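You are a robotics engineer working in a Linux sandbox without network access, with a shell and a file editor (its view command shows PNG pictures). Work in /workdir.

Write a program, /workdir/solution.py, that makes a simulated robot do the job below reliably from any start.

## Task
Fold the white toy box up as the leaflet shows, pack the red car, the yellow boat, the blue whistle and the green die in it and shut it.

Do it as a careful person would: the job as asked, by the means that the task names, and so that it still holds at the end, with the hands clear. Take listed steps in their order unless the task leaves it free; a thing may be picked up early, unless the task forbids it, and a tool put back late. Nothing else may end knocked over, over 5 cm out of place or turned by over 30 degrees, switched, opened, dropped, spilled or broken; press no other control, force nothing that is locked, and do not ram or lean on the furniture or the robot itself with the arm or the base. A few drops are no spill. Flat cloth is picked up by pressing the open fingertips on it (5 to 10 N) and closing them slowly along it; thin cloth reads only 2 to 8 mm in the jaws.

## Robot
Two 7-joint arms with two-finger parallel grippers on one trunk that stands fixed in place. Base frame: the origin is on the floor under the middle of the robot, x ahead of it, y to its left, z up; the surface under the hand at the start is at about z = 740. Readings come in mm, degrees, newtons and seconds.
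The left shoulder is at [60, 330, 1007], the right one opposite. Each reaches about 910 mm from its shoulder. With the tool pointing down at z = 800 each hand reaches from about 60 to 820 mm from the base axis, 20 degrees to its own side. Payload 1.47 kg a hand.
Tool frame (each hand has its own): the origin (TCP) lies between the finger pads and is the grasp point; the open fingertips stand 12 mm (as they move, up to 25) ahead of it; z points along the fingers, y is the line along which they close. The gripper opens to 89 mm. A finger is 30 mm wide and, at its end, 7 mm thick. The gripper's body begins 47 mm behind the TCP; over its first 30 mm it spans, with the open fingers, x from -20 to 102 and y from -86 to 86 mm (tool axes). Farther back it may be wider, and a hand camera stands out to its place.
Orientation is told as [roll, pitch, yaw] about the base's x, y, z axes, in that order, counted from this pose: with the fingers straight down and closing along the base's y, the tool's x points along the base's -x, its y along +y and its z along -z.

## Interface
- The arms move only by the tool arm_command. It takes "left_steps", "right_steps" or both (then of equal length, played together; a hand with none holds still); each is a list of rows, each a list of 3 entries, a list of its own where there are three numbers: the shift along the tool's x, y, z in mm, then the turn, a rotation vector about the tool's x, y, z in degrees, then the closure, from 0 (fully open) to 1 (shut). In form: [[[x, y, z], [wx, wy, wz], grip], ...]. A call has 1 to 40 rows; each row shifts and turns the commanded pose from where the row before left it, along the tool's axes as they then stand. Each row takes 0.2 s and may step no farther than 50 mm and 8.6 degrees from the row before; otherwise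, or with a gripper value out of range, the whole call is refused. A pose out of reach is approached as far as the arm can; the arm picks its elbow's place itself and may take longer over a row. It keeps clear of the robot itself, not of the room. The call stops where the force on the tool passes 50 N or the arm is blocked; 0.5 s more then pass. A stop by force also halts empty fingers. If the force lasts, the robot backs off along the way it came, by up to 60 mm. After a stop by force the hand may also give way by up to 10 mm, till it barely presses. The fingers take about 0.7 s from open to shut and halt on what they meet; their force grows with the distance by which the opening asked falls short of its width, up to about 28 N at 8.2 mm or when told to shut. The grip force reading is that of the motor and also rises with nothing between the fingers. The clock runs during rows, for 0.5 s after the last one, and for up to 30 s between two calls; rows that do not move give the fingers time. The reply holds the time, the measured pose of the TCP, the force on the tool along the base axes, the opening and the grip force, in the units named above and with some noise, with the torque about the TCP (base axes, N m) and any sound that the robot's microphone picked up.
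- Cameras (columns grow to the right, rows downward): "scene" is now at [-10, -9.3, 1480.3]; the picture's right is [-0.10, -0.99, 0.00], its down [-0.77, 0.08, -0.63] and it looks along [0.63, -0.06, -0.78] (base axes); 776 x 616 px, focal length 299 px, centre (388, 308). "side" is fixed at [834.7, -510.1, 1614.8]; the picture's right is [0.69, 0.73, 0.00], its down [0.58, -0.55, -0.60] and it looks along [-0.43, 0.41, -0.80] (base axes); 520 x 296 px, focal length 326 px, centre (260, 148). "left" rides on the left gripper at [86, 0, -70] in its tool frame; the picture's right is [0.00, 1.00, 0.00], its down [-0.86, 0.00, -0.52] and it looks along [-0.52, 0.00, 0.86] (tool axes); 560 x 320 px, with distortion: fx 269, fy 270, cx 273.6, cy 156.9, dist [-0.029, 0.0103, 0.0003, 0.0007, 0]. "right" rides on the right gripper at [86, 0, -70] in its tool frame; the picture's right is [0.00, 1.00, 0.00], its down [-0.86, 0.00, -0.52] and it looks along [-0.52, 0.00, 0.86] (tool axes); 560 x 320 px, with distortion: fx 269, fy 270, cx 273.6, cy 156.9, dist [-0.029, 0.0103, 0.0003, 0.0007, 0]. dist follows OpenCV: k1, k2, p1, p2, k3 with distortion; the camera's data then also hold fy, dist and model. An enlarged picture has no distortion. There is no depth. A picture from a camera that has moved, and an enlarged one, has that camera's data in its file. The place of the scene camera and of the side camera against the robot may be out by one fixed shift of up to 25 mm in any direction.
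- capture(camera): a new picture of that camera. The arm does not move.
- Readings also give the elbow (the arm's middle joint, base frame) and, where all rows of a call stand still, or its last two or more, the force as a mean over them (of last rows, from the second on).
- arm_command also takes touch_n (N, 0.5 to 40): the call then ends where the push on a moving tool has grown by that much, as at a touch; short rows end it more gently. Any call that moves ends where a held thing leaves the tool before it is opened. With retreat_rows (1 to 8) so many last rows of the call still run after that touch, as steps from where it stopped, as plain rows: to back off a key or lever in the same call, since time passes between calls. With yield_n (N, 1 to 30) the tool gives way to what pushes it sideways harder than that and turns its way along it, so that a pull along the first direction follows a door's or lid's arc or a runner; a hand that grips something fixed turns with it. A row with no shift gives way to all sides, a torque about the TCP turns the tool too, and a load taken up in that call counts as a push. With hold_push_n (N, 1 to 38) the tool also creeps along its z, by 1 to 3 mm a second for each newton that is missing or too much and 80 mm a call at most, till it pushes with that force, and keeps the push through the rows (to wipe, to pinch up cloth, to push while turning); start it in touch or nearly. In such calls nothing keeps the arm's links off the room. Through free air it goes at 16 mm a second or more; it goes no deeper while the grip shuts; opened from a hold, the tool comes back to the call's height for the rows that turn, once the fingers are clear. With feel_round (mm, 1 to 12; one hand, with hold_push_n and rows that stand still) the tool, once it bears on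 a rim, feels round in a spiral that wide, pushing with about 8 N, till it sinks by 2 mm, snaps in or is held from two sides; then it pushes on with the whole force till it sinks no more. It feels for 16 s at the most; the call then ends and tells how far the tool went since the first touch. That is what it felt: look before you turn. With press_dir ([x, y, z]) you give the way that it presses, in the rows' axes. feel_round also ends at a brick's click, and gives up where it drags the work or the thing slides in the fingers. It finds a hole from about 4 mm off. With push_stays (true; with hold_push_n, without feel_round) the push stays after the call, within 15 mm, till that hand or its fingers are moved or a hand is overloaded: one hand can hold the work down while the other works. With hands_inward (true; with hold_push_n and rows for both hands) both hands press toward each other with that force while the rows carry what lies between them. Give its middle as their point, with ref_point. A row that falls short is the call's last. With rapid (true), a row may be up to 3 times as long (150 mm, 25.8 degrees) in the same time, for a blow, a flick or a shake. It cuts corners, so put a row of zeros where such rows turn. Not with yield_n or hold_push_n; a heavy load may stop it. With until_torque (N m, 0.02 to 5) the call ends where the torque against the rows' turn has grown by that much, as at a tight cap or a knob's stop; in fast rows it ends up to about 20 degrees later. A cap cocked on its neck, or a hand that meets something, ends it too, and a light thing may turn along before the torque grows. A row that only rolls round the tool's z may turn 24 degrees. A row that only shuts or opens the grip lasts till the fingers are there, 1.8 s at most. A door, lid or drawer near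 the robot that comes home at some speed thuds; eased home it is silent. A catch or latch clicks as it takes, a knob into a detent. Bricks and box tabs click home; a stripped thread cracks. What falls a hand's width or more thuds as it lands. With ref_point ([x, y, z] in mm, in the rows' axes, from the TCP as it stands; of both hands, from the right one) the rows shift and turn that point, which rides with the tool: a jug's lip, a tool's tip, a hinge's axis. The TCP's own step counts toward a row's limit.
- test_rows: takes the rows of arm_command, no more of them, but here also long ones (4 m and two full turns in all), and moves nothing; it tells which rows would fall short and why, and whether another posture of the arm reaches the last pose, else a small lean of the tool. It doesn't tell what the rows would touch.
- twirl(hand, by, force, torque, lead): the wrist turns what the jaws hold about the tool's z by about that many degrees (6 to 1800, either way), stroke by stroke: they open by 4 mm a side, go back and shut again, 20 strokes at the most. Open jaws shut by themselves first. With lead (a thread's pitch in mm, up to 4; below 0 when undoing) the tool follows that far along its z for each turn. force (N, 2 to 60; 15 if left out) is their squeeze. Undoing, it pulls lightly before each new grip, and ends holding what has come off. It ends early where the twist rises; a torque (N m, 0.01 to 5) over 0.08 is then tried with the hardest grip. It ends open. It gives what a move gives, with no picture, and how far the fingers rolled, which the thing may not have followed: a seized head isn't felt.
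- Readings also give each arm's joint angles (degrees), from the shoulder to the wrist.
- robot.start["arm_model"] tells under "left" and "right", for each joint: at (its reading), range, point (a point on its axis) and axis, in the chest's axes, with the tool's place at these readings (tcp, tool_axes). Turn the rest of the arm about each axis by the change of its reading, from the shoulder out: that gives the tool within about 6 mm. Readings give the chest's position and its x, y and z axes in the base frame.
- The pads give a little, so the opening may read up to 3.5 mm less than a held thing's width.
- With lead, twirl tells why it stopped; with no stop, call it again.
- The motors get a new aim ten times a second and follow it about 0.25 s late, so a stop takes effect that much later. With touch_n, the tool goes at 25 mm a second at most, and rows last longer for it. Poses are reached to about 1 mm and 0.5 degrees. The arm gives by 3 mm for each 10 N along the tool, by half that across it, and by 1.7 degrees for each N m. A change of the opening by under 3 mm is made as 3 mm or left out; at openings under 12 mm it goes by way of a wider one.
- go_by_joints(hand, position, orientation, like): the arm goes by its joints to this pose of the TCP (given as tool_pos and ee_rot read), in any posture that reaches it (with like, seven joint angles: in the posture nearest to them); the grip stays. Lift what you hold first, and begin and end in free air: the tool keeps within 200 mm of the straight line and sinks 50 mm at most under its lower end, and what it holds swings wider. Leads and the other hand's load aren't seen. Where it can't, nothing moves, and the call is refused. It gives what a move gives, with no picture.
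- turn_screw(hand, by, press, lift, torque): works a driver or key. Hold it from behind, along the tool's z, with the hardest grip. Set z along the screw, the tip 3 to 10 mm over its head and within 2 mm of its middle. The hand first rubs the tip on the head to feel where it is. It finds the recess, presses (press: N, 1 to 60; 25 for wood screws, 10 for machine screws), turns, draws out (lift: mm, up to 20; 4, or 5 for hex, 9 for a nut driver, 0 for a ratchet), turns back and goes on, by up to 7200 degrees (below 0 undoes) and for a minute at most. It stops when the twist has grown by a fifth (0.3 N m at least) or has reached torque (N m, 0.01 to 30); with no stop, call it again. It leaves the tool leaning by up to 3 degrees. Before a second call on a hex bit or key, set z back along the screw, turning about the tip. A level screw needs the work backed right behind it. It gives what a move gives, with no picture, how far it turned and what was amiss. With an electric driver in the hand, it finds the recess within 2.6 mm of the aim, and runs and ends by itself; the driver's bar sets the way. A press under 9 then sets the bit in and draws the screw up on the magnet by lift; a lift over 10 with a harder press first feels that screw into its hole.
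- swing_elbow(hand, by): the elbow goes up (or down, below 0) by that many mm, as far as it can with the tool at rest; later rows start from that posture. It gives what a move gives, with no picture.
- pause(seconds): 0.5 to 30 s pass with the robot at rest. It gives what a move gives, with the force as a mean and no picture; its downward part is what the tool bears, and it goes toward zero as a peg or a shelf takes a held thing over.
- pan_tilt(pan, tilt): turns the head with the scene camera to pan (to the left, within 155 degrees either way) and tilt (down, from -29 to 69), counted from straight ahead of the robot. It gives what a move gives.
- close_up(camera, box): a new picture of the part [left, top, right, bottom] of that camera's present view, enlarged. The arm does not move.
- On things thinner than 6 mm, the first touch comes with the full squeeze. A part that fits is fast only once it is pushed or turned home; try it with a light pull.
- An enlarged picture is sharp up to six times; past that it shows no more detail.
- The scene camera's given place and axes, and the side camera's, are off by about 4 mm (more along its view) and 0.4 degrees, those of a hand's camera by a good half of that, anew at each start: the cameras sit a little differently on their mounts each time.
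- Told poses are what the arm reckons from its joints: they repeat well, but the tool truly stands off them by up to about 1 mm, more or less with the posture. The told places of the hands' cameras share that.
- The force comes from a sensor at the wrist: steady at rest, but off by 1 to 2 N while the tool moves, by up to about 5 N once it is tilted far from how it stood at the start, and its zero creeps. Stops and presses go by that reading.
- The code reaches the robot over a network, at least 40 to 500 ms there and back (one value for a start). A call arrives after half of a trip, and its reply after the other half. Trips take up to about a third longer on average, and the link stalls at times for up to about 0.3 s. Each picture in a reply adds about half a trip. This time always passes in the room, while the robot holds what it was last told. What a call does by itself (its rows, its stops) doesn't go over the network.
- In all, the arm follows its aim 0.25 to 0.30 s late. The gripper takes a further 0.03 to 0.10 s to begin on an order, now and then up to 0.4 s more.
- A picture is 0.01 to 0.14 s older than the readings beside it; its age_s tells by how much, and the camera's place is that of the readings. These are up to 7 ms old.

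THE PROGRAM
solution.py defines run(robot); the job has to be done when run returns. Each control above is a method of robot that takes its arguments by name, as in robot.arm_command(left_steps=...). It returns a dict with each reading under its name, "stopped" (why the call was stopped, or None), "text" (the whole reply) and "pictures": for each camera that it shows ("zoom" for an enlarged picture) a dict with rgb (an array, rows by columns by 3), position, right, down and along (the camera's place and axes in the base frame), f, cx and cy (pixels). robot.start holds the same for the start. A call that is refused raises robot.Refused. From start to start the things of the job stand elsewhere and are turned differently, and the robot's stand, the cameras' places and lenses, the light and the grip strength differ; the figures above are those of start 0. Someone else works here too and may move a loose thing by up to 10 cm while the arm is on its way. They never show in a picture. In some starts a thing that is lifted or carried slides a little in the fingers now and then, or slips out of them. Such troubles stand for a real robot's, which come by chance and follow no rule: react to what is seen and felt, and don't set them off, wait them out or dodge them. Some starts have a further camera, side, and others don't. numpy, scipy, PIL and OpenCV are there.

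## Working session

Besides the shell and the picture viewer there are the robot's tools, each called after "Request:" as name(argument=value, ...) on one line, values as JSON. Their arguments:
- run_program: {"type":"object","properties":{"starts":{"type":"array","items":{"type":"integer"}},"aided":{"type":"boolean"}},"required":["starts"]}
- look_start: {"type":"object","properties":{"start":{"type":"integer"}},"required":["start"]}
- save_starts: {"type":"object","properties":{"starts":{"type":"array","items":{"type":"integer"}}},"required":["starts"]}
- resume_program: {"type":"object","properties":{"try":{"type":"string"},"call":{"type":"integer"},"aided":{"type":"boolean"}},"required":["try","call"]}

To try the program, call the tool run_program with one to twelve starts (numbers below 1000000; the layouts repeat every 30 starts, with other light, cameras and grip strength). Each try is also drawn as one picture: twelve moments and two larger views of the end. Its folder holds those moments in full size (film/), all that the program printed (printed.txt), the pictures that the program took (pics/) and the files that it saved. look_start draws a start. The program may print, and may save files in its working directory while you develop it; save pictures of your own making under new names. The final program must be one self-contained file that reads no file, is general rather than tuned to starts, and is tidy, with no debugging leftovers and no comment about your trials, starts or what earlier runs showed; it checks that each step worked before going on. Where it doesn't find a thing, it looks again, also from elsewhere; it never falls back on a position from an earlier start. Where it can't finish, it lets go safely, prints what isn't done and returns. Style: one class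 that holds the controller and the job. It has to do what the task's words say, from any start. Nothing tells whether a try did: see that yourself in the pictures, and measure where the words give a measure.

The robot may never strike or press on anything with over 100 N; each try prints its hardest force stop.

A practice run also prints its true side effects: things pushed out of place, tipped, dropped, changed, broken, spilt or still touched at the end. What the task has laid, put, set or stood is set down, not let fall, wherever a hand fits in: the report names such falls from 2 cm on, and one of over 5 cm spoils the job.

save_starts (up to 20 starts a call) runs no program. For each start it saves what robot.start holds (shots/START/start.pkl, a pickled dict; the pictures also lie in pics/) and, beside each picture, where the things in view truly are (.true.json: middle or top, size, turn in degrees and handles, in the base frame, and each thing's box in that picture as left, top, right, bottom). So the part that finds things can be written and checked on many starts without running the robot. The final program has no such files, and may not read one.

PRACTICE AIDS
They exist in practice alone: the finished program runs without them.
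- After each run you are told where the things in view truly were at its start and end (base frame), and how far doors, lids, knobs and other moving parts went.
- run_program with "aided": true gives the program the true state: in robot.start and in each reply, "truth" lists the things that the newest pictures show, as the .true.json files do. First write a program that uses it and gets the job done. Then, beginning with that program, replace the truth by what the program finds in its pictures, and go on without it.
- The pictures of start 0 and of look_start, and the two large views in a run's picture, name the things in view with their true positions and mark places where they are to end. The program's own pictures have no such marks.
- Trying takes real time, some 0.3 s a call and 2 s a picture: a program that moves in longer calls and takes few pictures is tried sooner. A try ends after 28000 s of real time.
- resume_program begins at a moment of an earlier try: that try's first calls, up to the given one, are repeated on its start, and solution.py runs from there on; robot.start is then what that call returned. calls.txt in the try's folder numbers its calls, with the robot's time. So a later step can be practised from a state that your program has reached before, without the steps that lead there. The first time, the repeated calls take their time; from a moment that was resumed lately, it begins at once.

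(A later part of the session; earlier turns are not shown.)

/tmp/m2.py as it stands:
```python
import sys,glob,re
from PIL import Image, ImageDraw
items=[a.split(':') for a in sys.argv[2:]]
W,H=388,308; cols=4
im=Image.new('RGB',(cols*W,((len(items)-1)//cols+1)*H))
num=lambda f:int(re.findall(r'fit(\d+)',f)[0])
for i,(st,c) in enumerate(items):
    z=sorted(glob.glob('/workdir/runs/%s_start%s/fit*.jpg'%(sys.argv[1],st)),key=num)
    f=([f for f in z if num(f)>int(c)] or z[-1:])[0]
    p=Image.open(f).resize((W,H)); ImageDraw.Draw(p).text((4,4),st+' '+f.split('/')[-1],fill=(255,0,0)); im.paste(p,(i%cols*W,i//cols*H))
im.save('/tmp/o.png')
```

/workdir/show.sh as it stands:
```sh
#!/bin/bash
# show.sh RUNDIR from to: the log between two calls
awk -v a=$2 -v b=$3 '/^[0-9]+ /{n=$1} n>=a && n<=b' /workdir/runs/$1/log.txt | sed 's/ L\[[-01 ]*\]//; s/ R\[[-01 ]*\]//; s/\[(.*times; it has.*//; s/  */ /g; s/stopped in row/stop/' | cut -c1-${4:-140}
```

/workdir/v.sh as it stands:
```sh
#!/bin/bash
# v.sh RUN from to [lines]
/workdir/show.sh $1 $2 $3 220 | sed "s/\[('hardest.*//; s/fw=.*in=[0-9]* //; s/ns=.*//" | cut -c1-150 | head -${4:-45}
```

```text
truly, parts that move: white toy box left front ear turns from 90 (shut) to 0 (open) degrees: -0 at the start, -13.7 to 154.2 on the way, 89.6 at the end; white toy box inner wall turns from 90 (shut) to 0 (open) degrees: -0 at the start, -0 to 134.3 on the way, 89.7 at the end; white toy box wall top turns from 90 (shut) to 0 (open) degrees: -0 at the start, -2.9 to 90.6 on the way, 89.5 at the end; white toy box front wall turns from 90 (shut) to 0 (open) degrees: -0 at the start, -0.1 to 91.1 on the way, 89.5 at the end; white toy box lid turns from 90 (shut) to 0 (open) degrees: -0 at the start, -1.3 to 92.1 on the way, 91.9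 at the end; white toy box lid flap turns from 90 (shut) to 0 (open) degrees: -0 at the start, -0 to 140.2 on the way, 87.9 at the end; white toy box right lid wing turns from 90 (shut) to 0 (open) degrees: 0 at the start, 0 to 156.2 on the way, 92 at the end; white toy box back wall turns from 90 (shut) to 0 (open) degrees: -0 at the start, -1.1 to 90.5 on the way, 87.7 at the end
The box is folded, packed and shut.
ANGLES Rs=91.4 Ls=89.4 fw=89.5 top=89.5 in=89.7 bw=87.7 lid=91.9 flap=87.9 Lw=90.9 Rw=92.0 Lfe=89.6 Rfe=89.6 Lbe=89.5 Rbe=89.8

start 56: the program ran to its end; ended at 1227 s after 688 calls; force stops 0; side effects: none; picture: runs/083_start56/film.png
truly, at the start (base frame, mm): white toy box middle [577.0, 49.0, 741.0], turned -170.0 degrees; red car middle [716.0, 233.0, 749.0], turned -152.0 degrees; white toy box inside top [577.0, 48.0, 742.0], turned -170.0 degrees; yellow boat middle [633.0, -352.0, 750.0], turned 64.0 degrees; blue whistle middle [545.0, -344.0, 748.0], turned 34.0 degrees; green die middle [591.0, 383.0, 750.0], turned 125.0 degrees; white toy box right front ear middle [450.0, 127.0, 741.0], turned to -0.0 degrees (shut 90.0, open 0.0); white toy box inner wall middle [551.0, 201.0, 741.0], turned to -0.0 degrees (shut 90.0, open 0.0); white toy box wall top middle [555.0, 174.0, 741.0], turned to -0.0 degrees (shut 90.0, open 0.0); white toy box right lid wing middle [509.0, -162.0, 741.0], turned to 0.0 degrees (shut 90.0, open 0.0); white toy box right back ear middle [484.0, -66.0, 741.0], turned to 0.0 degrees (shut 90.0, open 0.0); white toy box front wall middle [560.0, 146.0, 741.0], turned to -0.0 degrees (shut 90.0, open 0.0); white toy box lid middle [610.0, -141.0, 741.0], turned to 0.0 degrees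 (shut 90.0, open 0.0); white toy box right side middle [467.0, 30.0, 741.0], turned to -0.0 degrees (shut 90.0, open 0.0); white toy box back wall middle [594.0, -48.0, 741.0], turned to -0.0 degrees (shut 90.0, open 0.0); white toy box lid flap middle [625.0, -230.0, 741.0], turned to 0.0 degrees (shut 90.0, open 0.0)
truly, at the end (base frame, mm): white toy box middle [506.0, 62.0, 741.0], turned -179.0 degrees; red car middle [521.0, 101.0, 751.0], turned -179.0 degrees; white toy box inside top [506.0, 61.0, 742.0], turned -179.0 degrees; yellow boat middle [472.0, 43.0, 752.0], turned -88.0 degrees; blue whistle middle [539.0, 31.0, 754.0], turned -89.0 degrees; green die middle [462.0, 109.0, 752.0], turned 0.0 degrees; white toy box wall top middle [505.0, 132.0, 793.0], turned to 88.7 degrees (shut 90.0, open 0.0); white toy box right front ear middle [449.0, 131.0, 766.0], turned to 89.6 degrees (shut 90.0, open 0.0); white toy box lid flap middle [505.0, 126.0, 773.0], turned to 88.3 degrees (shut 90.0, open 0.0); white toy box front wall middle [505.0, 134.0, 767.0], turned to 89.5 degrees (shut 90.0, open 0.0); white toy box inner wall middle [505.0, 129.0, 767.0], turned to 90.5 degrees (shut 90.0, open 0.0); white toy box left front ear middle [562.0, 133.0, 767.0], turned to 89.6 degrees (shut 90.0, open 0.0); white toy box right lid wing middle [424.0, 59.0, 774.0], turned to 90.2 degrees (shut 90.0, open 0.0); white toy box lid middle [506.0, 56.0, 794.0], turned to 91.4 degrees (shut 90.0, open 0.0); white toy box right side middle [421.0, 61.0, 767.0], turned to 91.3 degrees (shut 90.0, open 0.0); white axle pin middle [503.0, -590.0, 759.0], turned 0.0 degrees
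truly, parts that move: white toy box right front ear turns from 90 (shut) to 0 (open) degrees: -0 at the start, -22.9 to 152.4 on the way, 89.6 at the end; white toy box inner wall turns from 90 (shut) to 0 (open) degrees: -0 at the start, -0 to 130.1 on the way, 90.5 at the end; white toy box wall top turns from 90 (shut) to 0 (open) degrees: -0 at the start, -0 to 90 on the way, 88.7 at the end; white toy box right lid wing turns from 90 (shut) to 0 (open) degrees: 0 at the start, 0 to 155.6 on the way, 90.2 at the end; white toy box right back ear turns from 90 (shut) to 0 (open) degrees: 0 at the start, -22.9 to 150.6 on the way, 89.5 at the end; white toy box front wall turns from 90 (shut) to 0 (open) degrees: -0 at the start, -0.1 to 91.1 on the way, 89.5 at the end; white toy box lid turns from 90 (shut) to 0 (open) degrees: 0 at the start, -2.8 to 91.8 on the way, 91.4 at the end; white toy box right side turns from 90 (shut) to 0 (open) degrees: -0 at the start, -0 to 147.3 on the way, 91.3 at the end
The box is folded, packed and shut.
ANGLES Rs=91.3 Ls=89.3 fw=89.5 top=88.7 in=90.5 bw=87.6 lid=91.4 flap=88.3 Lw=90.0 Rw=90.2 Lfe=89.6 Rfe=89.6 Lbe=89.5 Rbe=89.5

start 50: the program ran to its end; ended at 1107 s after 644 calls; force stops 0; side effects: none; picture: runs/083_start50/film.png
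truly, at the start (base frame, mm): white toy box middle [554.0, 177.0, 741.0], turned -176.0 degrees; red car middle [576.0, 502.0, 749.0], turned 50.0 degrees; white toy box inside top [554.0, 176.0, 742.0], turned -176.0 degrees; yellow boat middle [411.0, -199.0, 750.0], turned -131.0 degrees; blue whistle middle [406.0, 45.0, 748.0], turned -101.0 degrees; green die middle [425.0, 359.0, 750.0], turned 1.0 degrees; white toy box right lid wing middle [464.0, -25.0, 741.0], turned to 0.0 degrees (shut 90.0, open 0.0); white toy box right back ear middle [448.0, 73.0, 741.0], turned to 0.0 degrees (shut 90.0, open 0.0); white toy box lid middle [566.0, -15.0, 741.0], turned to 0.0 degrees (shut 90.0, open 0.0); white toy box back wall middle [560.0, 79.0, 741.0], turned to -0.0 degrees (shut 90.0, open 0.0); white toy box lid flap middle [571.0, -105.0, 741.0], turned to 0.0 degrees (shut 90.0, open 0.0); white toy box right side middle [442.0, 170.0, 741.0], turned to -0.0 degrees (shut 90.0, open 0.0); white toy box left lid wing middle [668.0, -12.0, 741.0], turned to 0.0 degrees (shut 90.0, open 0.0); white toy box left back ear middle [671.0, 87.0, 741.0], turned to 0.0 degrees (shut 90.0, open 0.0); white toy box inner wall middle [544.0, 331.0, 741.0], turned to -0.0 degrees (shut 90.0, open 0.0); white toy box right front ear middle [436.0, 269.0, 741.0], turned to -0.0 degrees (shut 90.0, open 0.0)
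truly, at the end (base frame, mm): white toy box middle [512.0, 57.0, 741.0], turned 180.0 degrees; red car middle [534.0, 86.0, 751.0], turned 1.0 degrees; white toy box inside top [512.0, 56.0, 742.0], turned 180.0 degrees; yellow boat middle [479.0, 33.0, 752.0], turned 95.0 degrees; blue whistle middle [543.0, 27.0, 754.0], turned 90.0 degrees; green die middle [470.0, 96.0, 752.0], turned 0.0 degrees; white toy box wall top middle [512.0, 127.0, 793.0], turned to 89.0 degrees (shut 90.0, open 0.0); white toy box right front ear middle [456.0, 127.0, 766.0], turned to 89.6 degrees (shut 90.0, open 0.0); white axle pin middle [503.0, -490.0, 759.0], turned 0.0 degrees; white toy box front wall middle [512.0, 130.0, 767.0], turned to 89.5 degrees (shut 90.0, open 0.0); white toy box lid flap middle [512.0, 121.0, 772.0], turned to 88.0 degrees (shut 90.0, open 0.0); white toy box inner wall middle [512.0, 125.0, 767.0], turned to 90.2 degrees (shut 90.0, open 0.0); white axle pin middle [551.0, -490.0, 759.0], turned 180.0 degrees; yellow felt plug middle [422.0, -545.0, 753.0], turned -90.0 degrees; white toy box left front ear middle [569.0, 127.0, 767.0], turned to 89.6 degrees (shut 90.0, open 0.0); white toy box right lid wing middle [429.0, 56.0, 774.0], turned to 90.6 degrees (shut 90.0, open 0.0)
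truly, parts that move: white toy box right lid wing turns from 90 (shut) to 0 (open) degrees: 0 at the start, 0 to 153.7 on the way, 90.6 at the end; white toy box right back ear turns from 90 (shut) to 0 (open) degrees: 0 at the start, -25.8 to 154.1 on the way, 89.8 at the end; white toy box lid turns from 90 (shut) to 0 (open) degrees: 0 at the start, -0.8 to 92.1 on the way, 91.8 at the end; white toy box back wall turns from 90 (shut) to 0 (open) degrees: -0 at the start, -1 to 90.5 on the way, 87.7 at the end; white toy box lid flap turns from 90 (shut) to 0 (open) degrees: 0 at the start, 0 to 138.1 on the way, 88 at the end; white toy box right side turns from 90 (shut) to 0 (open) degrees: -0 at the start, -0 to 148.3 on the way, 91.4 at the end; white toy box left lid wing turns from 90 (shut) to 0 (open) degrees: 0 at the start, 0 to 154.1 on the way, 91.4 at the end; white toy box left back ear turns from 90 (shut) to 0 (open) degrees: 0 at the start, -18.3 to 151.8 on the way, 89.5 at the end
The box is folded, packed and shut.
ANGLES Rs=91.4 Ls=89.4 fw=89.5 top=89.0 in=90.2 bw=87.7 lid=91.8 flap=88.0 Lw=91.4 Rw=90.6 Lfe=89.6 Rfe=89.6 Lbe=89.5 Rbe=89.8

start 52: the program ran to its end; ended at 1352 s after 768 calls; force stops 0; side effects: toy whistle was dropped, not set down; blue whistle was let fall 5 cm into its place; picture: runs/083_start52/film.png
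truly, at the start (base frame, mm): white toy box middle [657.0, 67.0, 741.0], turned 167.0 degrees; red car middle [811.0, 360.0, 749.0], turned 179.0 degrees; white toy box inside top [657.0, 66.0, 742.0], turned 167.0 degrees; yellow boat middle [714.0, -277.0, 750.0], turned 85.0 degrees; blue whistle middle [515.0, -297.0, 748.0], turned 156.0 degrees; green die middle [457.0, 309.0, 750.0], turned 108.0 degrees; white toy box right front ear middle [571.0, 189.0, 741.0], turned to -0.0 degrees (shut 90.0, open 0.0); white toy box right lid wing middle [514.0, -101.0, 741.0], turned to 0.0 degrees (shut 90.0, open 0.0); white toy box right side middle [548.0, 92.0, 741.0], turned to -0.0 degrees (shut 90.0, open 0.0); white toy box lid flap middle [594.0, -209.0, 741.0], turned to 0.0 degrees (shut 90.0, open 0.0); white toy box lid middle [614.0, -120.0, 741.0], turned to 0.0 degrees (shut 90.0, open 0.0); white toy box right back ear middle [527.0, -3.0, 741.0], turned to 0.0 degrees (shut 90.0, open 0.0); white toy box front wall middle [679.0, 163.0, 741.0], turned to -0.0 degrees (shut 90.0, open 0.0); white toy box wall top middle [686.0, 191.0, 741.0], turned to -0.0 degrees (shut 90.0, open 0.0); white toy box inner wall middle [692.0, 218.0, 741.0], turned to -0.0 degrees (shut 90.0, open 0.0); white toy box back wall middle [635.0, -28.0, 741.0], turned to -0.0 degrees (shut 90.0, open 0.0)
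truly, at the end (base frame, mm): white toy box middle [514.0, 65.0, 741.0], turned -178.0 degrees; red car middle [529.0, 104.0, 751.0], turned -178.0 degrees; white toy box inside top [514.0, 64.0, 742.0], turned -178.0 degrees; yellow boat middle [478.0, 44.0, 752.0], turned 91.0 degrees; blue whistle middle [579.0, 87.0, 750.0], turned 86.0 degrees; green die middle [471.0, 104.0, 752.0], turned -91.0 degrees; white toy box wall top middle [512.0, 135.0, 793.0], turned to 92.9 degrees (shut 90.0, open 0.0); white toy box right front ear middle [455.0, 132.0, 766.0], turned to 89.6 degrees (shut 90.0, open 0.0); white toy box lid flap middle [512.0, 128.0, 773.0], turned to 88.3 degrees (shut 90.0, open 0.0); white toy box front wall middle [511.0, 137.0, 767.0], turned to 89.5 degrees (shut 90.0, open 0.0); white toy box inner wall middle [512.0, 132.0, 767.0], turned to 86.3 degrees (shut 90.0, open 0.0); white toy box left front ear middle [568.0, 137.0, 767.0], turned to 89.6 degrees (shut 90.0, open 0.0); white toy box right lid wing middle [432.0, 60.0, 774.0], turned to 90.3 degrees (shut 90.0, open 0.0); white toy box lid middle [514.0, 59.0, 794.0], turned to 91.4 degrees (shut 90.0, open 0.0); white toy box right side middle [429.0, 62.0, 767.0], turned to 91.3 degrees (shut 90.0, open 0.0); white axle pin middle [553.0, -540.0, 759.0], turned 0.0 degrees
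truly, parts that move: white toy box right front ear turns from 90 (shut) to 0 (open) degrees: -0 at the start, -22 to 153 on the way, 89.6 at the end; white toy box right lid wing turns from 90 (shut) to 0 (open) degrees: 0 at the start, -0.1 to 155.8 on the way, 90.3 at the end; white toy box right side turns from 90 (shut) to 0 (open) degrees: -0 at the start, -0 to 146.9 on the way, 91.3 at the end; white toy box lid flap turns from 90 (shut) to 0 (open) degrees: 0 at the start, 0 to 137.6 on the way, 88.3 at the end; white toy box lid turns from 90 (shut) to 0 (open) degrees: 0 at the start, -3 to 92.1 on the way, 91.4 at the end; white toy box right back ear turns from 90 (shut) to 0 (open) degrees: 0 at the start, -21.9 to 149.2 on the way, 89.5 at the end; white toy box front wall turns from 90 (shut) to 0 (open) degrees: -0 at the start, -0.1 to 91 on the way, 89.5 at the end; white toy box wall top turns from 90 (shut) to 0 (open) degrees: -0 at the start, -0 to 93.7 on the way, 92.9 at the end
The box is folded, packed and shut.
ANGLES Rs=91.3 Ls=89.5 fw=89.5 top=92.9 in=86.3 bw=87.6 lid=91.4 flap=88.3 Lw=88.1 Rw=90.3 Lfe=89.6 Rfe=89.6 Lbe=89.5 Rbe=89.5

start 58: the program ran to its end; ended at 1042 s after 560 calls; force stops 0; side effects: none; picture: runs/083_start58/film.png
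truly, at the start (base frame, mm): white toy box middle [621.0, -51.0, 741.0], turned 9.0 degrees; red car middle [615.0, 415.0, 749.0], turned -52.0 degrees; white toy box inside top [621.0, -50.0, 742.0], turned 9.0 degrees; yellow boat middle [594.0, -433.0, 750.0], turned -98.0 degrees; blue whistle middle [498.0, -260.0, 748.0], turned -49.0 degrees; green die middle [690.0, 338.0, 750.0], turned -22.0 degrees; white toy box lid flap middle [578.0, 228.0, 741.0], turned to 0.0 degrees (shut 90.0, open 0.0); white toy box left front ear middle [526.0, -166.0, 741.0], turned to -0.0 degrees (shut 90.0, open 0.0); white toy box left lid wing middle [490.0, 127.0, 741.0], turned to 0.0 degrees (shut 90.0, open 0.0); white toy box left side middle [510.0, -68.0, 741.0], turned to -0.0 degrees (shut 90.0, open 0.0); white toy box lid middle [592.0, 139.0, 741.0], turned to 0.0 degrees (shut 90.0, open 0.0); white toy box left back ear middle [496.0, 28.0, 741.0], turned to 0.0 degrees (shut 90.0, open 0.0); white toy box front wall middle [636.0, -148.0, 741.0], turned to -0.0 degrees (shut 90.0, open 0.0); white toy box wall top middle [640.0, -176.0, 741.0], turned to -0.0 degrees (shut 90.0, open 0.0); white toy box inner wall middle [645.0, -204.0, 741.0], turned to -0.0 degrees (shut 90.0, open 0.0); white toy box right lid wing middle [693.0, 158.0, 741.0], turned to 0.0 degrees (shut 90.0, open 0.0)
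truly, at the end (base frame, mm): white toy box middle [519.0, -56.0, 741.0], turned 0.0 degrees; white toy box inside top [519.0, -55.0, 742.0], turned 0.0 degrees; yellow boat middle [488.0, -35.0, 752.0], turned -88.0 degrees; blue whistle middle [547.0, -27.0, 750.0], turned 111.0 degrees; green die middle [479.0, -96.0, 752.0], turned 0.0 degrees; white toy box wall top middle [520.0, -126.0, 793.0], turned to 89.9 degrees (shut 90.0, open 0.0); white toy box left front ear middle [463.0, -126.0, 767.0], turned to 89.6 degrees (shut 90.0, open 0.0); white toy box front wall middle [520.0, -128.0, 767.0], turned to 89.5 degrees (shut 90.0, open 0.0); white toy box lid flap middle [520.0, -120.0, 771.0], turned to 87.6 degrees (shut 90.0, open 0.0); white toy box inner wall middle [520.0, -123.0, 767.0], turned to 89.3 degrees (shut 90.0, open 0.0); white toy box left lid wing middle [437.0, -55.0, 773.0], turned to 90.5 degrees (shut 90.0, open 0.0); white toy box right front ear middle [577.0, -126.0, 767.0], turned to 89.6 degrees (shut 90.0, open 0.0); white toy box left side middle [434.0, -57.0, 767.0], turned to 90.1 degrees (shut 90.0, open 0.0); white toy box lid middle [519.0, -51.0, 793.0], turned to 92.2 degrees (shut 90.0, open 0.0); white axle pin middle [503.0, -590.0, 759.0], turned 0.0 degrees; white toy box left back ear middle [461.0, 13.0, 767.0], turned to 89.8 degrees (shut 90.0, open 0.0)
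truly, parts that move: white toy box lid flap turns from 90 (shut) to 0 (open) degrees: 0 at the start, 0 to 139.3 on the way, 87.6 at the end; white toy box left front ear turns from 90 (shut) to 0 (open) degrees: -0 at the start, -27 to 149.3 on the way, 89.6 at the end; white toy box left lid wing turns from 90 (shut) to 0 (open) degrees: 0 at the start, 0 to 153.2 on the way, 90.5 at the end; white toy box left side turns from 90 (shut) to 0 (open) degrees: -0 at the start, -0 to 148.7 on the way, 90.1 at the end; white toy box lid turns from 90 (shut) to 0 (open) degrees: 0 at the start, -0.7 to 92.5 on the way, 92.2 at the end; white toy box left back ear turns from 90 (shut) to 0 (open) degrees: 0 at the start, -27 to 154 on the way, 89.8 at the end; white toy box front wall turns from 90 (shut) to 0 (open) degrees: -0 at the start, -0.2 to 91 on the way, 89.5 at the end; white toy box wall top turns from 90 (shut) to 0 (open) degrees: -0 at the start, -0.4 to 90.8 on the way, 89.9 at the end
The box is folded, packed and shut.
ANGLES Rs=89.4 Ls=90.1 fw=89.5 top=89.9 in=89.3 bw=87.7 lid=92.2 flap=87.6 Lw=90.5 Rw=91.5 Lfe=89.6 Rfe=89.6 Lbe=89.8 Rbe=89.6

start 94: the program ran to its end; ended at 1136 s after 660 calls; force stops 0; side effects: toy whistle was dropped, not set down; blue whistle was let fall 7 cm into its place; picture: runs/083_start94/film.png
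truly, at the start (base frame, mm): white toy box middle [528.0, -16.0, 741.0], turned -5.0 degrees; red car middle [402.0, 342.0, 749.0], turned -80.0 degrees; white toy box inside top [528.0, -15.0, 742.0], turned -5.0 degrees; yellow boat middle [594.0, -256.0, 750.0], turned -21.0 degrees; blue whistle middle [733.0, -248.0, 748.0], turned 135.0 degrees; green die middle [527.0, 325.0, 750.0], turned -95.0 degrees; white toy box left lid wing middle [443.0, 189.0, 741.0], turned to 0.0 degrees (shut 90.0, open 0.0); white toy box left back ear middle [425.0, 91.0, 741.0], turned to 0.0 degrees (shut 90.0, open 0.0); white toy box lid middle [545.0, 176.0, 741.0], turned to 0.0 degrees (shut 90.0, open 0.0); white toy box left front ear middle [407.0, -104.0, 741.0], turned to -0.0 degrees (shut 90.0, open 0.0); white toy box inner wall middle [513.0, -170.0, 741.0], turned to -0.0 degrees (shut 90.0, open 0.0); white toy box back wall middle [536.0, 82.0, 741.0], turned to -0.0 degrees (shut 90.0, open 0.0); white toy box wall top middle [516.0, -142.0, 741.0], turned to -0.0 degrees (shut 90.0, open 0.0); white toy box lid flap middle [553.0, 266.0, 741.0], turned to 0.0 degrees (shut 90.0, open 0.0); white toy box front wall middle [519.0, -114.0, 741.0], turned to -0.0 degrees (shut 90.0, open 0.0); white toy box left side middle [416.0, -6.0, 741.0], turned to -0.0 degrees (shut 90.0, open 0.0)
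truly, at the end (base frame, mm): white toy box middle [477.0, -63.0, 741.0], turned -1.0 degrees; red car middle [498.0, -94.0, 751.0], turned 0.0 degrees; white toy box inside top [477.0, -62.0, 742.0], turned -1.0 degrees; yellow boat middle [446.0, -41.0, 752.0], turned -94.0 degrees; blue whistle middle [530.0, -63.0, 750.0], turned 110.0 degrees; green die middle [436.0, -99.0, 752.0], turned -89.0 degrees; white toy box wall top middle [476.0, -133.0, 793.0], turned to 88.3 degrees (shut 90.0, open 0.0); white toy box left front ear middle [420.0, -132.0, 766.0], turned to 89.6 degrees (shut 90.0, open 0.0); white toy box front wall middle [476.0, -135.0, 767.0], turned to 89.5 degrees (shut 90.0, open 0.0); white toy box inner wall middle [476.0, -130.0, 768.0], turned to 90.9 degrees (shut 90.0, open 0.0); white toy box lid flap middle [476.0, -127.0, 768.0], turned to 86.4 degrees (shut 90.0, open 0.0); white axle pin middle [503.0, -490.0, 759.0], turned 0.0 degrees; white toy box right front ear middle [533.0, -134.0, 767.0], turned to 89.6 degrees (shut 90.0, open 0.0); white axle pin middle [551.0, -490.0, 759.0], turned 180.0 degrees; white toy box lid middle [477.0, -58.0, 791.0], turned to 93.5 degrees (shut 90.0, open 0.0); yellow felt plug middle [422.0, -545.0, 753.0], turned -90.0 degrees
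truly, parts that move: white toy box left lid wing turns from 90 (shut) to 0 (open) degrees: 0 at the start, -0.1 to 152.5 on the way, 90.3 at the end; white toy box left back ear turns from 90 (shut) to 0 (open) degrees: 0 at the start, -17.6 to 151.1 on the way, 89.6 at the end; white toy box lid turns from 90 (shut) to 0 (open) degrees: 0 at the start, -0.9 to 93.5 on the way, 93.5 at the end; white toy box left front ear turns from 90 (shut) to 0 (open) degrees: -0 at the start, -17.6 to 154.1 on the way, 89.6 at the end; white toy box inner wall turns from 90 (shut) to 0 (open) degrees: -0 at the start, -0.9 to 130.9 on the way, 90.9 at the end; white toy box back wall turns from 90 (shut) to 0 (open) degrees: -0 at the start, -1.6 to 90.5 on the way, 87.6 at the end; white toy box wall top turns from 90 (shut) to 0 (open) degrees: -0 at the start, -0 to 90.2 on the way, 88.3 at the end; white toy box lid flap turns from 90 (shut) to 0 (open) degrees: 0 at the start, 0 to 135.9 on the way, 86.4 at the end
The box is folded, packed and shut.
ANGLES Rs=90.1 Ls=91.4 fw=89.5 top=88.3 in=90.9 bw=87.6 lid=93.5 flap=86.4 Lw=90.3 Rw=88.5 Lfe=89.6 Rfe=89.6 Lbe=89.6 Rbe=89.5

start 107: the program ran to its end; ended at 1132 s after 625 calls; force stops 1, the hardest at 50 N; side effects: none; picture: runs/083_start107/film.png
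truly, at the start (base frame, mm): white toy box middle [554.0, -29.0, 741.0], turned 10.0 degrees; red car middle [594.0, 323.0, 749.0], turned 152.0 degrees; white toy box inside top [554.0, -28.0, 742.0], turned 10.0 degrees; yellow boat middle [559.0, -297.0, 750.0], turned -81.0 degrees; blue whistle middle [484.0, -306.0, 748.0], turned 146.0 degrees; green die middle [680.0, 380.0, 750.0], turned -37.0 degrees; white toy box left front ear middle [462.0, -146.0, 741.0], turned to -0.0 degrees (shut 90.0, open 0.0); white toy box left side middle [444.0, -49.0, 741.0], turned to 0.0 degrees (shut 90.0, open 0.0); white toy box left lid wing middle [419.0, 146.0, 741.0], turned to 0.0 degrees (shut 90.0, open 0.0); white toy box wall top middle [577.0, -153.0, 741.0], turned to -0.0 degrees (shut 90.0, open 0.0); white toy box front wall middle [572.0, -125.0, 741.0], turned to -0.0 degrees (shut 90.0, open 0.0); white toy box inner wall middle [582.0, -181.0, 741.0], turned to -0.0 degrees (shut 90.0, open 0.0); white toy box lid flap middle [504.0, 250.0, 741.0], turned to 0.0 degrees (shut 90.0, open 0.0); white toy box lid middle [520.0, 161.0, 741.0], turned to 0.0 degrees (shut 90.0, open 0.0); white toy box left back ear middle [427.0, 47.0, 741.0], turned to 0.0 degrees (shut 90.0, open 0.0); white toy box back wall middle [537.0, 68.0, 741.0], turned to -0.0 degrees (shut 90.0, open 0.0)
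truly, at the end (base frame, mm): white toy box middle [515.0, -56.0, 741.0], turned -2.0 degrees; red car middle [533.0, -93.0, 751.0], turned 180.0 degrees; white toy box inside top [515.0, -55.0, 742.0], turned -2.0 degrees; yellow boat middle [483.0, -32.0, 754.0], turned -92.0 degrees; blue whistle middle [544.0, -26.0, 750.0], turned 82.0 degrees; green die middle [471.0, -90.0, 752.0], turned -91.0 degrees; white toy box wall top middle [513.0, -126.0, 793.0], turned to 89.8 degrees (shut 90.0, open 0.0); white toy box left front ear middle [456.0, -124.0, 767.0], turned to 89.6 degrees (shut 90.0, open 0.0); white toy box front wall middle [513.0, -128.0, 767.0], turned to 89.5 degrees (shut 90.0, open 0.0); white toy box lid flap middle [513.0, -120.0, 771.0], turned to 87.7 degrees (shut 90.0, open 0.0); white toy box inner wall middle [513.0, -123.0, 767.0], turned to 89.4 degrees (shut 90.0, open 0.0); white toy box right front ear middle [570.0, -128.0, 767.0], turned to 89.6 degrees (shut 90.0, open 0.0); white toy box left lid wing middle [433.0, -52.0, 773.0], turned to 91.7 degrees (shut 90.0, open 0.0); white toy box left side middle [429.0, -54.0, 767.0], turned to 90.2 degrees (shut 90.0, open 0.0); white toy box lid middle [515.0, -50.0, 793.0], turned to 92.2 degrees (shut 90.0, open 0.0); white toy box left back ear middle [459.0, 15.0, 767.0], turned to 89.6 degrees (shut 90.0, open 0.0)
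truly, parts that move: white toy box left front ear turns from 90 (shut) to 0 (open) degrees: -0 at the start, -27.7 to 151.1 on the way, 89.6 at the end; white toy box left side turns from 90 (shut) to 0 (open) degrees: 0 at the start, -0.2 to 149.2 on the way, 90.2 at the end; white toy box left lid wing turns from 90 (shut) to 0 (open) degrees: 0 at the start, -0.2 to 154.7 on the way, 91.7 at the end; white toy box wall top turns from 90 (shut) to 0 (open) degrees: -0 at the start, -0.1 to 91.8 on the way, 89.8 at the end; white toy box front wall turns from 90 (shut) to 0 (open) degrees: -0 at the start, -0.1 to 90.6 on the way, 89.5 at the end; white toy box inner wall turns from 90 (shut) to 0 (open) degrees: -0 at the start, -0 to 129.3 on the way, 89.4 at the end; white toy box lid flap turns from 90 (shut) to 0 (open) degrees: 0 at the start, 0 to 139.2 on the way, 87.7 at the end; white toy box lid turns from 90 (shut) to 0 (open) degrees: 0 at the start, -0.8 to 92.2 on the way, 92.2 at the end
The box is folded, packed and shut.
ANGLES Rs=89.4 Ls=90.2 fw=89.5 top=89.8 in=89.4 bw=87.7 lid=92.2 flap=87.7 Lw=91.7 Rw=91.8 Lfe=89.6 Rfe=89.6 Lbe=89.6 Rbe=89.5

start 99: the program ran to its end; ended at 1346 s after 679 calls; force stops 0; side effects: none; picture: runs/083_start99/film.png
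truly, at the start (base frame, mm): white toy box middle [499.0, 52.0, 741.0], turned 6.0 degrees; red car middle [674.0, 319.0, 749.0], turned 123.0 degrees; white toy box inside top [499.0, 54.0, 742.0], turned 6.0 degrees; yellow boat middle [725.0, -340.0, 750.0], turned 122.0 degrees; blue whistle middle [470.0, -367.0, 748.0], turned -24.0 degrees; green die middle [690.0, 408.0, 750.0], turned -21.0 degrees; white toy box inner wall middle [514.0, -101.0, 741.0], turned to -0.0 degrees (shut 90.0, open 0.0); white toy box left front ear middle [397.0, -57.0, 741.0], turned to -0.0 degrees (shut 90.0, open 0.0); white toy box wall top middle [511.0, -73.0, 741.0], turned to -0.0 degrees (shut 90.0, open 0.0); white toy box left back ear middle [378.0, 138.0, 741.0], turned to 0.0 degrees (shut 90.0, open 0.0); white toy box left lid wing middle [377.0, 237.0, 741.0], turned to 0.0 degrees (shut 90.0, open 0.0); white toy box front wall middle [509.0, -45.0, 741.0], turned to -0.0 degrees (shut 90.0, open 0.0); white toy box back wall middle [489.0, 150.0, 741.0], turned to -0.0 degrees (shut 90.0, open 0.0); white toy box lid middle [479.0, 244.0, 741.0], turned to 0.0 degrees (shut 90.0, open 0.0); white toy box left side middle [387.0, 41.0, 741.0], turned to 0.0 degrees (shut 90.0, open 0.0); white toy box lid flap middle [470.0, 334.0, 741.0], turned to 0.0 degrees (shut 90.0, open 0.0)
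truly, at the end (base frame, mm): white toy box middle [477.0, -61.0, 741.0], turned 0.0 degrees; red car middle [497.0, -100.0, 751.0], turned -180.0 degrees; white toy box inside top [477.0, -60.0, 742.0], turned 0.0 degrees; yellow boat middle [444.0, -42.0, 750.0], turned -90.0 degrees; blue whistle middle [510.0, -30.0, 750.0], turned 88.0 degrees; green die middle [434.0, -106.0, 752.0], turned 0.0 degrees; white toy box wall top middle [478.0, -131.0, 793.0], turned to 90.0 degrees (shut 90.0, open 0.0); white toy box left front ear middle [422.0, -131.0, 766.0], turned to 89.6 degrees (shut 90.0, open 0.0); white toy box front wall middle [478.0, -133.0, 767.0], turned to 89.5 degrees (shut 90.0, open 0.0); white toy box inner wall middle [478.0, -128.0, 767.0], turned to 89.2 degrees (shut 90.0, open 0.0); white toy box lid flap middle [478.0, -125.0, 767.0], turned to 86.0 degrees (shut 90.0, open 0.0); white toy box right front ear middle [535.0, -131.0, 767.0], turned to 89.6 degrees (shut 90.0, open 0.0); white toy box lid middle [477.0, -56.0, 791.0], turned to 93.9 degrees (shut 90.0, open 0.0); white toy box left lid wing middle [395.0, -59.0, 771.0], turned to 90.0 degrees (shut 90.0, open 0.0); white toy box left side middle [392.0, -62.0, 767.0], turned to 91.3 degrees (shut 90.0, open 0.0); white toy box right lid wing middle [559.0, -58.0, 771.0], turned to 91.9 degrees (shut 90.0, open 0.0)
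truly, parts that move: white toy box inner wall turns from 90 (shut) to 0 (open) degrees: -0 at the start, -0 to 133.6 on the way, 89.2 at the end; white toy box left front ear turns from 90 (shut) to 0 (open) degrees: -0 at the start, -22.9 to 153.3 on the way, 89.6 at the end; white toy box wall top turns from 90 (shut) to 0 (open) degrees: -0 at the start, -2.9 to 92.3 on the way, 90 at the end; white toy box left back ear turns from 90 (shut) to 0 (open) degrees: 0 at the start, -22.8 to 152.3 on the way, 89.7 at the end; white toy box left lid wing turns from 90 (shut) to 0 (open) degrees: 0 at the start, -0.1 to 153.7 on the way, 90 at the end; white toy box front wall turns from 90 (shut) to 0 (open) degrees: -0 at the start, -0.1 to 91 on the way, 89.5 at the end; white toy box back wall turns from 90 (shut) to 0 (open) degrees: -0 at the start, -1.7 to 90.5 on the way, 87.6 at the end; white toy box lid turns from 90 (shut) to 0 (open) degrees: 0 at the start, -3 to 93.9 on the way, 93.9 at the end
The box is folded, packed and shut.
ANGLES Rs=89.5 Ls=91.3 fw=89.5 top=90.0 in=89.2 bw=87.6 lid=93.9 flap=86.0 Lw=90.0 Rw=91.9 Lfe=89.6 Rfe=89.6 Lbe=89.7 Rbe=89.5

start 105: the program ran to its end; ended at 1380 s after 654 calls; force stops 0; side effects: none; picture: runs/083_start105/film.png
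truly, at the start (base frame, mm): white toy box middle [661.0, 71.0, 741.0], turned 161.0 degrees; red car middle [638.0, 365.0, 749.0], turned -111.0 degrees; white toy box inside top [661.0, 70.0, 742.0], turned 161.0 degrees; yellow boat middle [506.0, -19.0, 751.0], turned 30.0 degrees; blue whistle middle [591.0, -335.0, 748.0], turned 161.0 degrees; green die middle [556.0, 454.0, 750.0], turned -153.0 degrees; white toy box right lid wing middle [502.0, -82.0, 741.0], turned to 0.0 degrees (shut 90.0, open 0.0); white toy box right back ear middle [524.0, 14.0, 741.0], turned to -0.0 degrees (shut 90.0, open 0.0); white toy box right front ear middle [587.0, 201.0, 741.0], turned to -0.0 degrees (shut 90.0, open 0.0); white toy box lid middle [600.0, -111.0, 741.0], turned to 0.0 degrees (shut 90.0, open 0.0); white toy box lid flap middle [571.0, -197.0, 741.0], turned to 0.0 degrees (shut 90.0, open 0.0); white toy box right side middle [555.0, 107.0, 741.0], turned to -0.0 degrees (shut 90.0, open 0.0); white toy box back wall middle [630.0, -22.0, 741.0], turned to 0.0 degrees (shut 90.0, open 0.0); white toy box front wall middle [692.0, 165.0, 741.0], turned to -0.0 degrees (shut 90.0, open 0.0)
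truly, at the end (base frame, mm): white toy box middle [561.0, 58.0, 741.0], turned -180.0 degrees; red car middle [579.0, 94.0, 754.0], turned -2.0 degrees; white toy box inside top [561.0, 57.0, 742.0], turned -180.0 degrees; yellow boat middle [524.0, 31.0, 754.0], turned -94.0 degrees; blue whistle middle [589.0, 41.0, 754.0], turned -89.0 degrees; green die middle [518.0, 96.0, 752.0], turned -91.0 degrees; white toy box right front ear middle [505.0, 128.0, 766.0], turned to 89.6 degrees (shut 90.0, open 0.0); white toy box wall top middle [561.0, 128.0, 793.0], turned to 89.6 degrees (shut 90.0, open 0.0); white toy box front wall middle [561.0, 131.0, 767.0], turned to 89.5 degrees (shut 90.0, open 0.0); white toy box lid flap middle [561.0, 122.0, 770.0], turned to 87.1 degrees (shut 90.0, open 0.0); white toy box inner wall middle [561.0, 125.0, 767.0], turned to 89.6 degrees (shut 90.0, open 0.0); white toy box right lid wing middle [479.0, 56.0, 772.0], turned to 90.0 degrees (shut 90.0, open 0.0); white toy box right side middle [476.0, 58.0, 767.0], turned to 91.3 degrees (shut 90.0, open 0.0); white axle pin middle [603.0, -490.0, 759.0], turned 0.0 degrees; yellow felt plug middle [522.0, -545.0, 753.0], turned -90.0 degrees; white toy box lid middle [561.0, 53.0, 792.0], turned to 92.7 degrees (shut 90.0, open 0.0)
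truly, parts that move: white toy box right lid wing turns from 90 (shut) to 0 (open) degrees: 0 at the start, -0.3 to 157.1 on the way, 90 at the end; white toy box right back ear turns from 90 (shut) to 0 (open) degrees: -0 at the start, -22.7 to 152.2 on the way, 89.9 at the end; white toy box right front ear turns from 90 (shut) to 0 (open) degrees: -0 at the start, -22.8 to 152.7 on the way, 89.6 at the end; white toy box lid turns from 90 (shut) to 0 (open) degrees: 0 at the start, -3 to 92.7 on the way, 92.7 at the end; white toy box lid flap turns from 90 (shut) to 0 (open) degrees: 0 at the start, 0 to 140.6 on the way, 87.1 at the end; white toy box right side turns from 90 (shut) to 0 (open) degrees: -0 at the start, -0 to 147.2 on the way, 91.3 at the end; white toy box back wall turns from 90 (shut) to 0 (open) degrees: 0 at the start, -1.2 to 90.5 on the way, 87.7 at the end; white toy box front wall turns from 90 (shut) to 0 (open) degrees: -0 at the start, -0.1 to 90.8 on the way, 89.5 at the end
The box is folded, packed and shut.
ANGLES Rs=91.3 Ls=89.9 fw=89.5 top=89.6 in=89.6 bw=87.7 lid=92.7 flap=87.1 Lw=90.8 Rw=90.0 Lfe=89.6 Rfe=89.6 Lbe=89.7 Rbe=89.9

start 96: the program ran to its end; ended at 1096 s after 634 calls; force stops 0; side effects: none; picture: runs/083_start96/film.png
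truly, at the start (base frame, mm): white toy box middle [565.0, 76.0, 741.0], turned -164.0 degrees; red car middle [403.0, 69.0, 749.0], turned 112.0 degrees; white toy box inside top [565.0, 75.0, 742.0], turned -164.0 degrees; yellow boat middle [738.0, -352.0, 750.0], turned 125.0 degrees; blue whistle middle [681.0, -280.0, 748.0], turned 130.0 degrees; green die middle [541.0, 306.0, 750.0], turned 176.0 degrees; white toy box right front ear middle [430.0, 141.0, 741.0], turned to -0.0 degrees (shut 90.0, open 0.0); white toy box wall top middle [530.0, 198.0, 741.0], turned to -0.0 degrees (shut 90.0, open 0.0); white toy box front wall middle [538.0, 170.0, 741.0], turned to -0.0 degrees (shut 90.0, open 0.0); white toy box inner wall middle [523.0, 225.0, 741.0], turned to -0.0 degrees (shut 90.0, open 0.0); white toy box right side middle [457.0, 45.0, 741.0], turned to -0.0 degrees (shut 90.0, open 0.0); white toy box right lid wing middle [519.0, -141.0, 741.0], turned to 0.0 degrees (shut 90.0, open 0.0); white toy box right back ear middle [483.0, -48.0, 741.0], turned to 0.0 degrees (shut 90.0, open 0.0); white toy box left front ear middle [645.0, 201.0, 741.0], turned to -0.0 degrees (shut 90.0, open 0.0); white toy box back wall middle [591.0, -19.0, 741.0], turned to -0.0 degrees (shut 90.0, open 0.0); white toy box left side middle [672.0, 106.0, 741.0], turned to -0.0 degrees (shut 90.0, open 0.0)
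truly, at the end (base frame, mm): white toy box middle [509.0, 58.0, 741.0], turned -180.0 degrees; red car middle [524.0, 97.0, 754.0], turned 179.0 degrees; white toy box inside top [509.0, 56.0, 742.0], turned -180.0 degrees; yellow boat middle [475.0, 40.0, 752.0], turned 85.0 degrees; blue whistle middle [539.0, 34.0, 750.0], turned 87.0 degrees; green die middle [467.0, 96.0, 752.0], turned -91.0 degrees; white toy box wall top middle [509.0, 128.0, 793.0], turned to 88.0 degrees (shut 90.0, open 0.0); white toy box right front ear middle [453.0, 127.0, 766.0], turned to 89.6 degrees (shut 90.0, open 0.0); white toy box lid flap middle [509.0, 121.0, 776.0], turned to 89.2 degrees (shut 90.0, open 0.0); white toy box front wall middle [509.0, 130.0, 767.0], turned to 89.5 degrees (shut 90.0, open 0.0); white toy box inner wall middle [509.0, 125.0, 768.0], turned to 91.2 degrees (shut 90.0, open 0.0); white toy box left front ear middle [566.0, 128.0, 767.0], turned to 89.6 degrees (shut 90.0, open 0.0); white toy box right lid wing middle [427.0, 56.0, 776.0], turned to 90.1 degrees (shut 90.0, open 0.0); white toy box lid middle [509.0, 52.0, 795.0], turned to 90.3 degrees (shut 90.0, open 0.0); white toy box right side middle [424.0, 57.0, 767.0], turned to 91.4 degrees (shut 90.0, open 0.0); white axle pin middle [503.0, -590.0, 759.0], turned 0.0 degrees
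truly, parts that move: white toy box right front ear turns from 90 (shut) to 0 (open) degrees: -0 at the start, -20.8 to 154 on the way, 89.6 at the end; white toy box wall top turns from 90 (shut) to 0 (open) degrees: -0 at the start, -2.8 to 89.2 on the way, 88 at the end; white toy box front wall turns from 90 (shut) to 0 (open) degrees: -0 at the start, -0.1 to 91 on the way, 89.5 at the end; white toy box inner wall turns from 90 (shut) to 0 (open) degrees: -0 at the start, -0 to 133.9 on the way, 91.2 at the end; white toy box right side turns from 90 (shut) to 0 (open) degrees: -0 at the start, -0 to 146.5 on the way, 91.4 at the end; white toy box right lid wing turns from 90 (shut) to 0 (open) degrees: 0 at the start, 0 to 153 on the way, 90.1 at the end; white toy box right back ear turns from 90 (shut) to 0 (open) degrees: 0 at the start, -20.7 to 153.3 on the way, 89.8 at the end; white toy box left front ear turns from 90 (shut) to 0 (open) degrees: -0 at the start, -20.5 to 151.2 on the way, 89.6 at the end
The box is folded, packed and shut.
ANGLES Rs=91.4 Ls=89.3 fw=89.5 top=88.0 in=91.2 bw=87.6 lid=90.3 flap=89.2 Lw=91.7 Rw=90.1 Lfe=89.6 Rfe=89.6 Lbe=89.5 Rbe=89.8
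```

```bash
cd /workdir; cp dev/final_080.py solution.py; for d in runs/083_*; do echo "== $(basename $d)"; awk '/^STEP/{st=$2} /^[0-9]+ /{n=$1} /Trying|Could not|While let|Not done|Error|pressed down/{print "s" st " c" n ": " $0}' $d/log.txt | grep -v "on purpose" | cut -c1-105 | awk '{k=$0; sub(/^s[0-9]+ c[0-9]+: /,"",k); if(k==p){c++} else {if(c>0)print "      (x" c+1 ")"; c=0; print}; p=k} END{if(c>0)print "      (x" c+1 ")"}' | head -9; done
```

```text
== 083_start103
s8 c329: Trying again: the right hand did not get there: stopped in row 3 (right hand): the force on the 
== 083_start105
s15 c572: LETGO lid pressed down
== 083_start107
s1 c52: Trying again: the fingers missed the red car
== 083_start50
s1 c54: Trying again: the fingers missed the yellow boat
== 083_start52
s13 c544: Trying again: the left hand did not get there: 20 mm short
s13 c548: Trying again: there is no room for the fingers beside the blue whistle
      (x2)
s15 c665: Trying again: the left hand did not get there: 13 mm short
      (x2)
s15 c693: Trying again: the left hand did not get there: 14 mm short
s15 c697: LETGO lid pressed down
== 083_start56
s15 c595: LETGO lid pressed down
== 083_start57
s11 c455: Trying again: a finger met something beside the red car
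s11 c469: Trying again: the left hand did not get there: 15 mm short
s11 c483: Trying again: the left hand did not get there: 12 mm short
s15 c625: Trying again: there is no room for the fingers beside the red car
      (x3)
== 083_start58
== 083_start59
s14 c620: Trying again: a finger met something beside the green die
== 083_start94
s13 c553: Trying again: the right hand did not get there: 14 mm short
== 083_start96
== 083_start99
s12 c458: Trying again: the fingers missed the yellow boat
s15 c593: LETGO lid pressed down
```

```bash
cd /workdir && f(){ ./v.sh $1 $2 $3 ${4:-30} | grep -v "SEE" | cut -c1-135; }; echo 103; f 083_start103 320 332; echo 107; grep -n "force on the tool\|50 N\|passed" runs/083_start107/log.txt | grep -v "changed by" | cut -c1-170 | head -3; echo 94; f 083_start94 545 554; echo 57; f 083_start57 448 470; echo 59; f 083_start59 613 621
```

```text
103
320 628s l[ 44.5 168.3 7.2] w0.0 e171 
321 630s l[ 44.4 168.4 2.2] w0.0 e172 L[-4 2 29] Lbe=86 box[383 31 788] 180/40 
322 631s l[ 44.4 168.4 2.1] w0.0 e172 L[-4 2 36] box[383 31 788] 180/41 
324 634s go_by_joints r[-147. 211.6 219.1] w0.0 e368 L[-4 2 35] 
325 636s r[-147.8 211.1 3.8] w0.0 e316 L[-4 2 36] 
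326 638s r[-147.6 210.5 0. ] w0.0 e314 L[-4 2 35] 
327 639s r[-147.7 210.7 -0.1] w0.0 e314 L[-4 2 35] R[0 1 2] 
328 640s r[-146.7 211.4 0. ] w0.0 e313 L[-4 2 35] R[-2 1 4] 
329 642s r[-143.6 212.4 0.1] w0.0 e313 L[0 1 3] R[ 0 -1 2] stop 3 (right hand): the force on the tool passed its limit 
Trying again: the right hand did not get there: stop 3 (right hand): the force on the tool passed its limit at 50 N (the readings are f
330 643s r[-143.6 211.9 0.3] w11.7 e313 L[-1 1 4] R[0 1 2] box[384 31 788] 180/40 
331 645s r[-143.3 212. 59.2] w12.1 e346 L[0 0 3] 
332 646s l[ 45. 168.5 16.1] w0.0 e178 
107
46:52 76s l[102.3 340.2   0.2] w0.0 e299 L[-1  0  2] R[0 0 0]   stopped in row 1 (left hand): the force on the tool passed its limit a 
94
546 924s go_by_joints r[ 56.9 -1.1 228.9] w35.6 e280 
547 926s r[56.8 1.5 94. ] w38.7 e265 
 TOY 548 right blue whistle misfit 0.21 [57.5 -5.9] err[ 4.3 -5.8 -20. ]
549 928s r[ 57.4 1.4 230.5] w38.7 e281 
550 933s go_by_joints r[ 57.8 0.9 229.8] w38.7 e275 
551 935s r[57. 1.2 92.2] w38.7 e261 
 TOY 552 right blue whistle misfit 0.19 [57.2 1.6] err[ 4.2 1.7 -20. ]
553 937s r[64.5 2.7 43.4] w39.5 e251 R[ 2 -3 18] box[482 -83 752] -1/8 
Trying again: the right hand did not get there: 14 mm short
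554 938s r[64. 2.7 43.3] w39.5 e250 R[ 2 -2 17] 
57
451 760s go_by_joints l[ 69.3 -28.2 232.3] w46.8 e253 
452 763s l[ 69. -31. 92.5] w65.5 e239 
 TOY 453 left red car misfit 0.79 [ 59.8 -30.8] err[-5.2 1.6 3. ]
454 764s l[ 71.2 -32.2 36.5] w68.6 e227 L[0 2 5] Lfe=91 fw=90 Rfe=91 box[480 -18 741] 180/0 
455 766s l[ 70.3 -31.1 21.6] w69.0 e225 L[0 1 3] Lfe=90 Rfe=90 box[480 -22 741] -180/0 stop 5 (left hand): the force on the tool change
Trying again: a finger met something beside the red car
456 768s l[ 69.5 -32.3 22.3] w72.2 e225 L[-1 1 4] box[479 -19 741] -180/0 
457 770s l[ 68.7 -31.3 80.2] w69.0 e237 fw=90 
458 772s l[ 69.9 -31.7 229.2] w69.0 e256 
459 774s go_by_joints l[ -78.4 -309. 280. ] w69.0 e334 
 TOY 462 scene red car misfit 0.14 [ 67.2 -28.6] err[4.2 0.2 2. ]
 TOY 465 scene red car misfit 0.14 [ 67.2 -28.5] err[4.2 0.1 2. ]
466 779s go_by_joints l[ 67.3 -29.6 232.4] w69.0 e245 
467 782s l[ 66.3 -27.6 92.4] w65.9 e229 
 TOY 468 left red car misfit 0.79 [ 59.4 -30.2] err[-3.7 1.8 2. ]
469 784s l[ 67.7 -24.7 45.5] w68.2 e216 L[-7 1 21] fw=90 box[480 -18 741] -179/0 
Trying again: the left hand did not get there: 15 mm short
470 786s l[ 67.7 -25.1 46. ] w69.0 e215 fw=90 
59
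616 1101s go_by_joints r[ -6.4 48.3 212.3] w29.2 e239 
617 1103s r[-6.5 48.2 93.4] w44.0 e225 
 TOY 618 right green die misfit 0.17 [-8.5 49.4] err[ -2.6 4.1 -88.9]
619 1105s r[-8.6 48.6 31.5] w44.0 e215 
620 1107s r[-8.1 49.3 19. ] w44.0 e212 stop 5 (right hand): the force on the tool changed by as muc 
Trying again: a finger met something beside the green die
621 1108s r[-8.2 49.2 19. ] w44.0 e212 
```

```bash
cd /workdir && python3 /tmp/m2.py 083 59:602 57:441 52:530 94:540 && grep -h "LETGO" runs/083_start{59,57,52,94}/log.txt
```

```text
LETGO at [ -6.5 208.6] z 172
LETGO at [ 154.1 -156. ] z 41
LETGO at [ 115.  -139.6] z 86
LETGO at [-29.2 196.9] z 179
LETGO at [ 19.4 -82.5] z 71
LETGO at [104.4 263.3] z 169
LETGO at [ 39.5 345.1] z 57
LETGO at [  33.5 -162.1] z 42
LETGO at [ 49.8 -72.1] z 82
LETGO at [107.   16.8] z 73
LETGO at [ 82.5 -25.4] z 73
LETGO at [  13.5 -115.5] z 74
LETGO lid pressed down
LETGO at [ 24.5 159.8] z 167
LETGO at [  69.4 -113.8] z 73
LETGO at [ 83.9 -21.7] z 73
LETGO at [137.1  34.9] z 74
```

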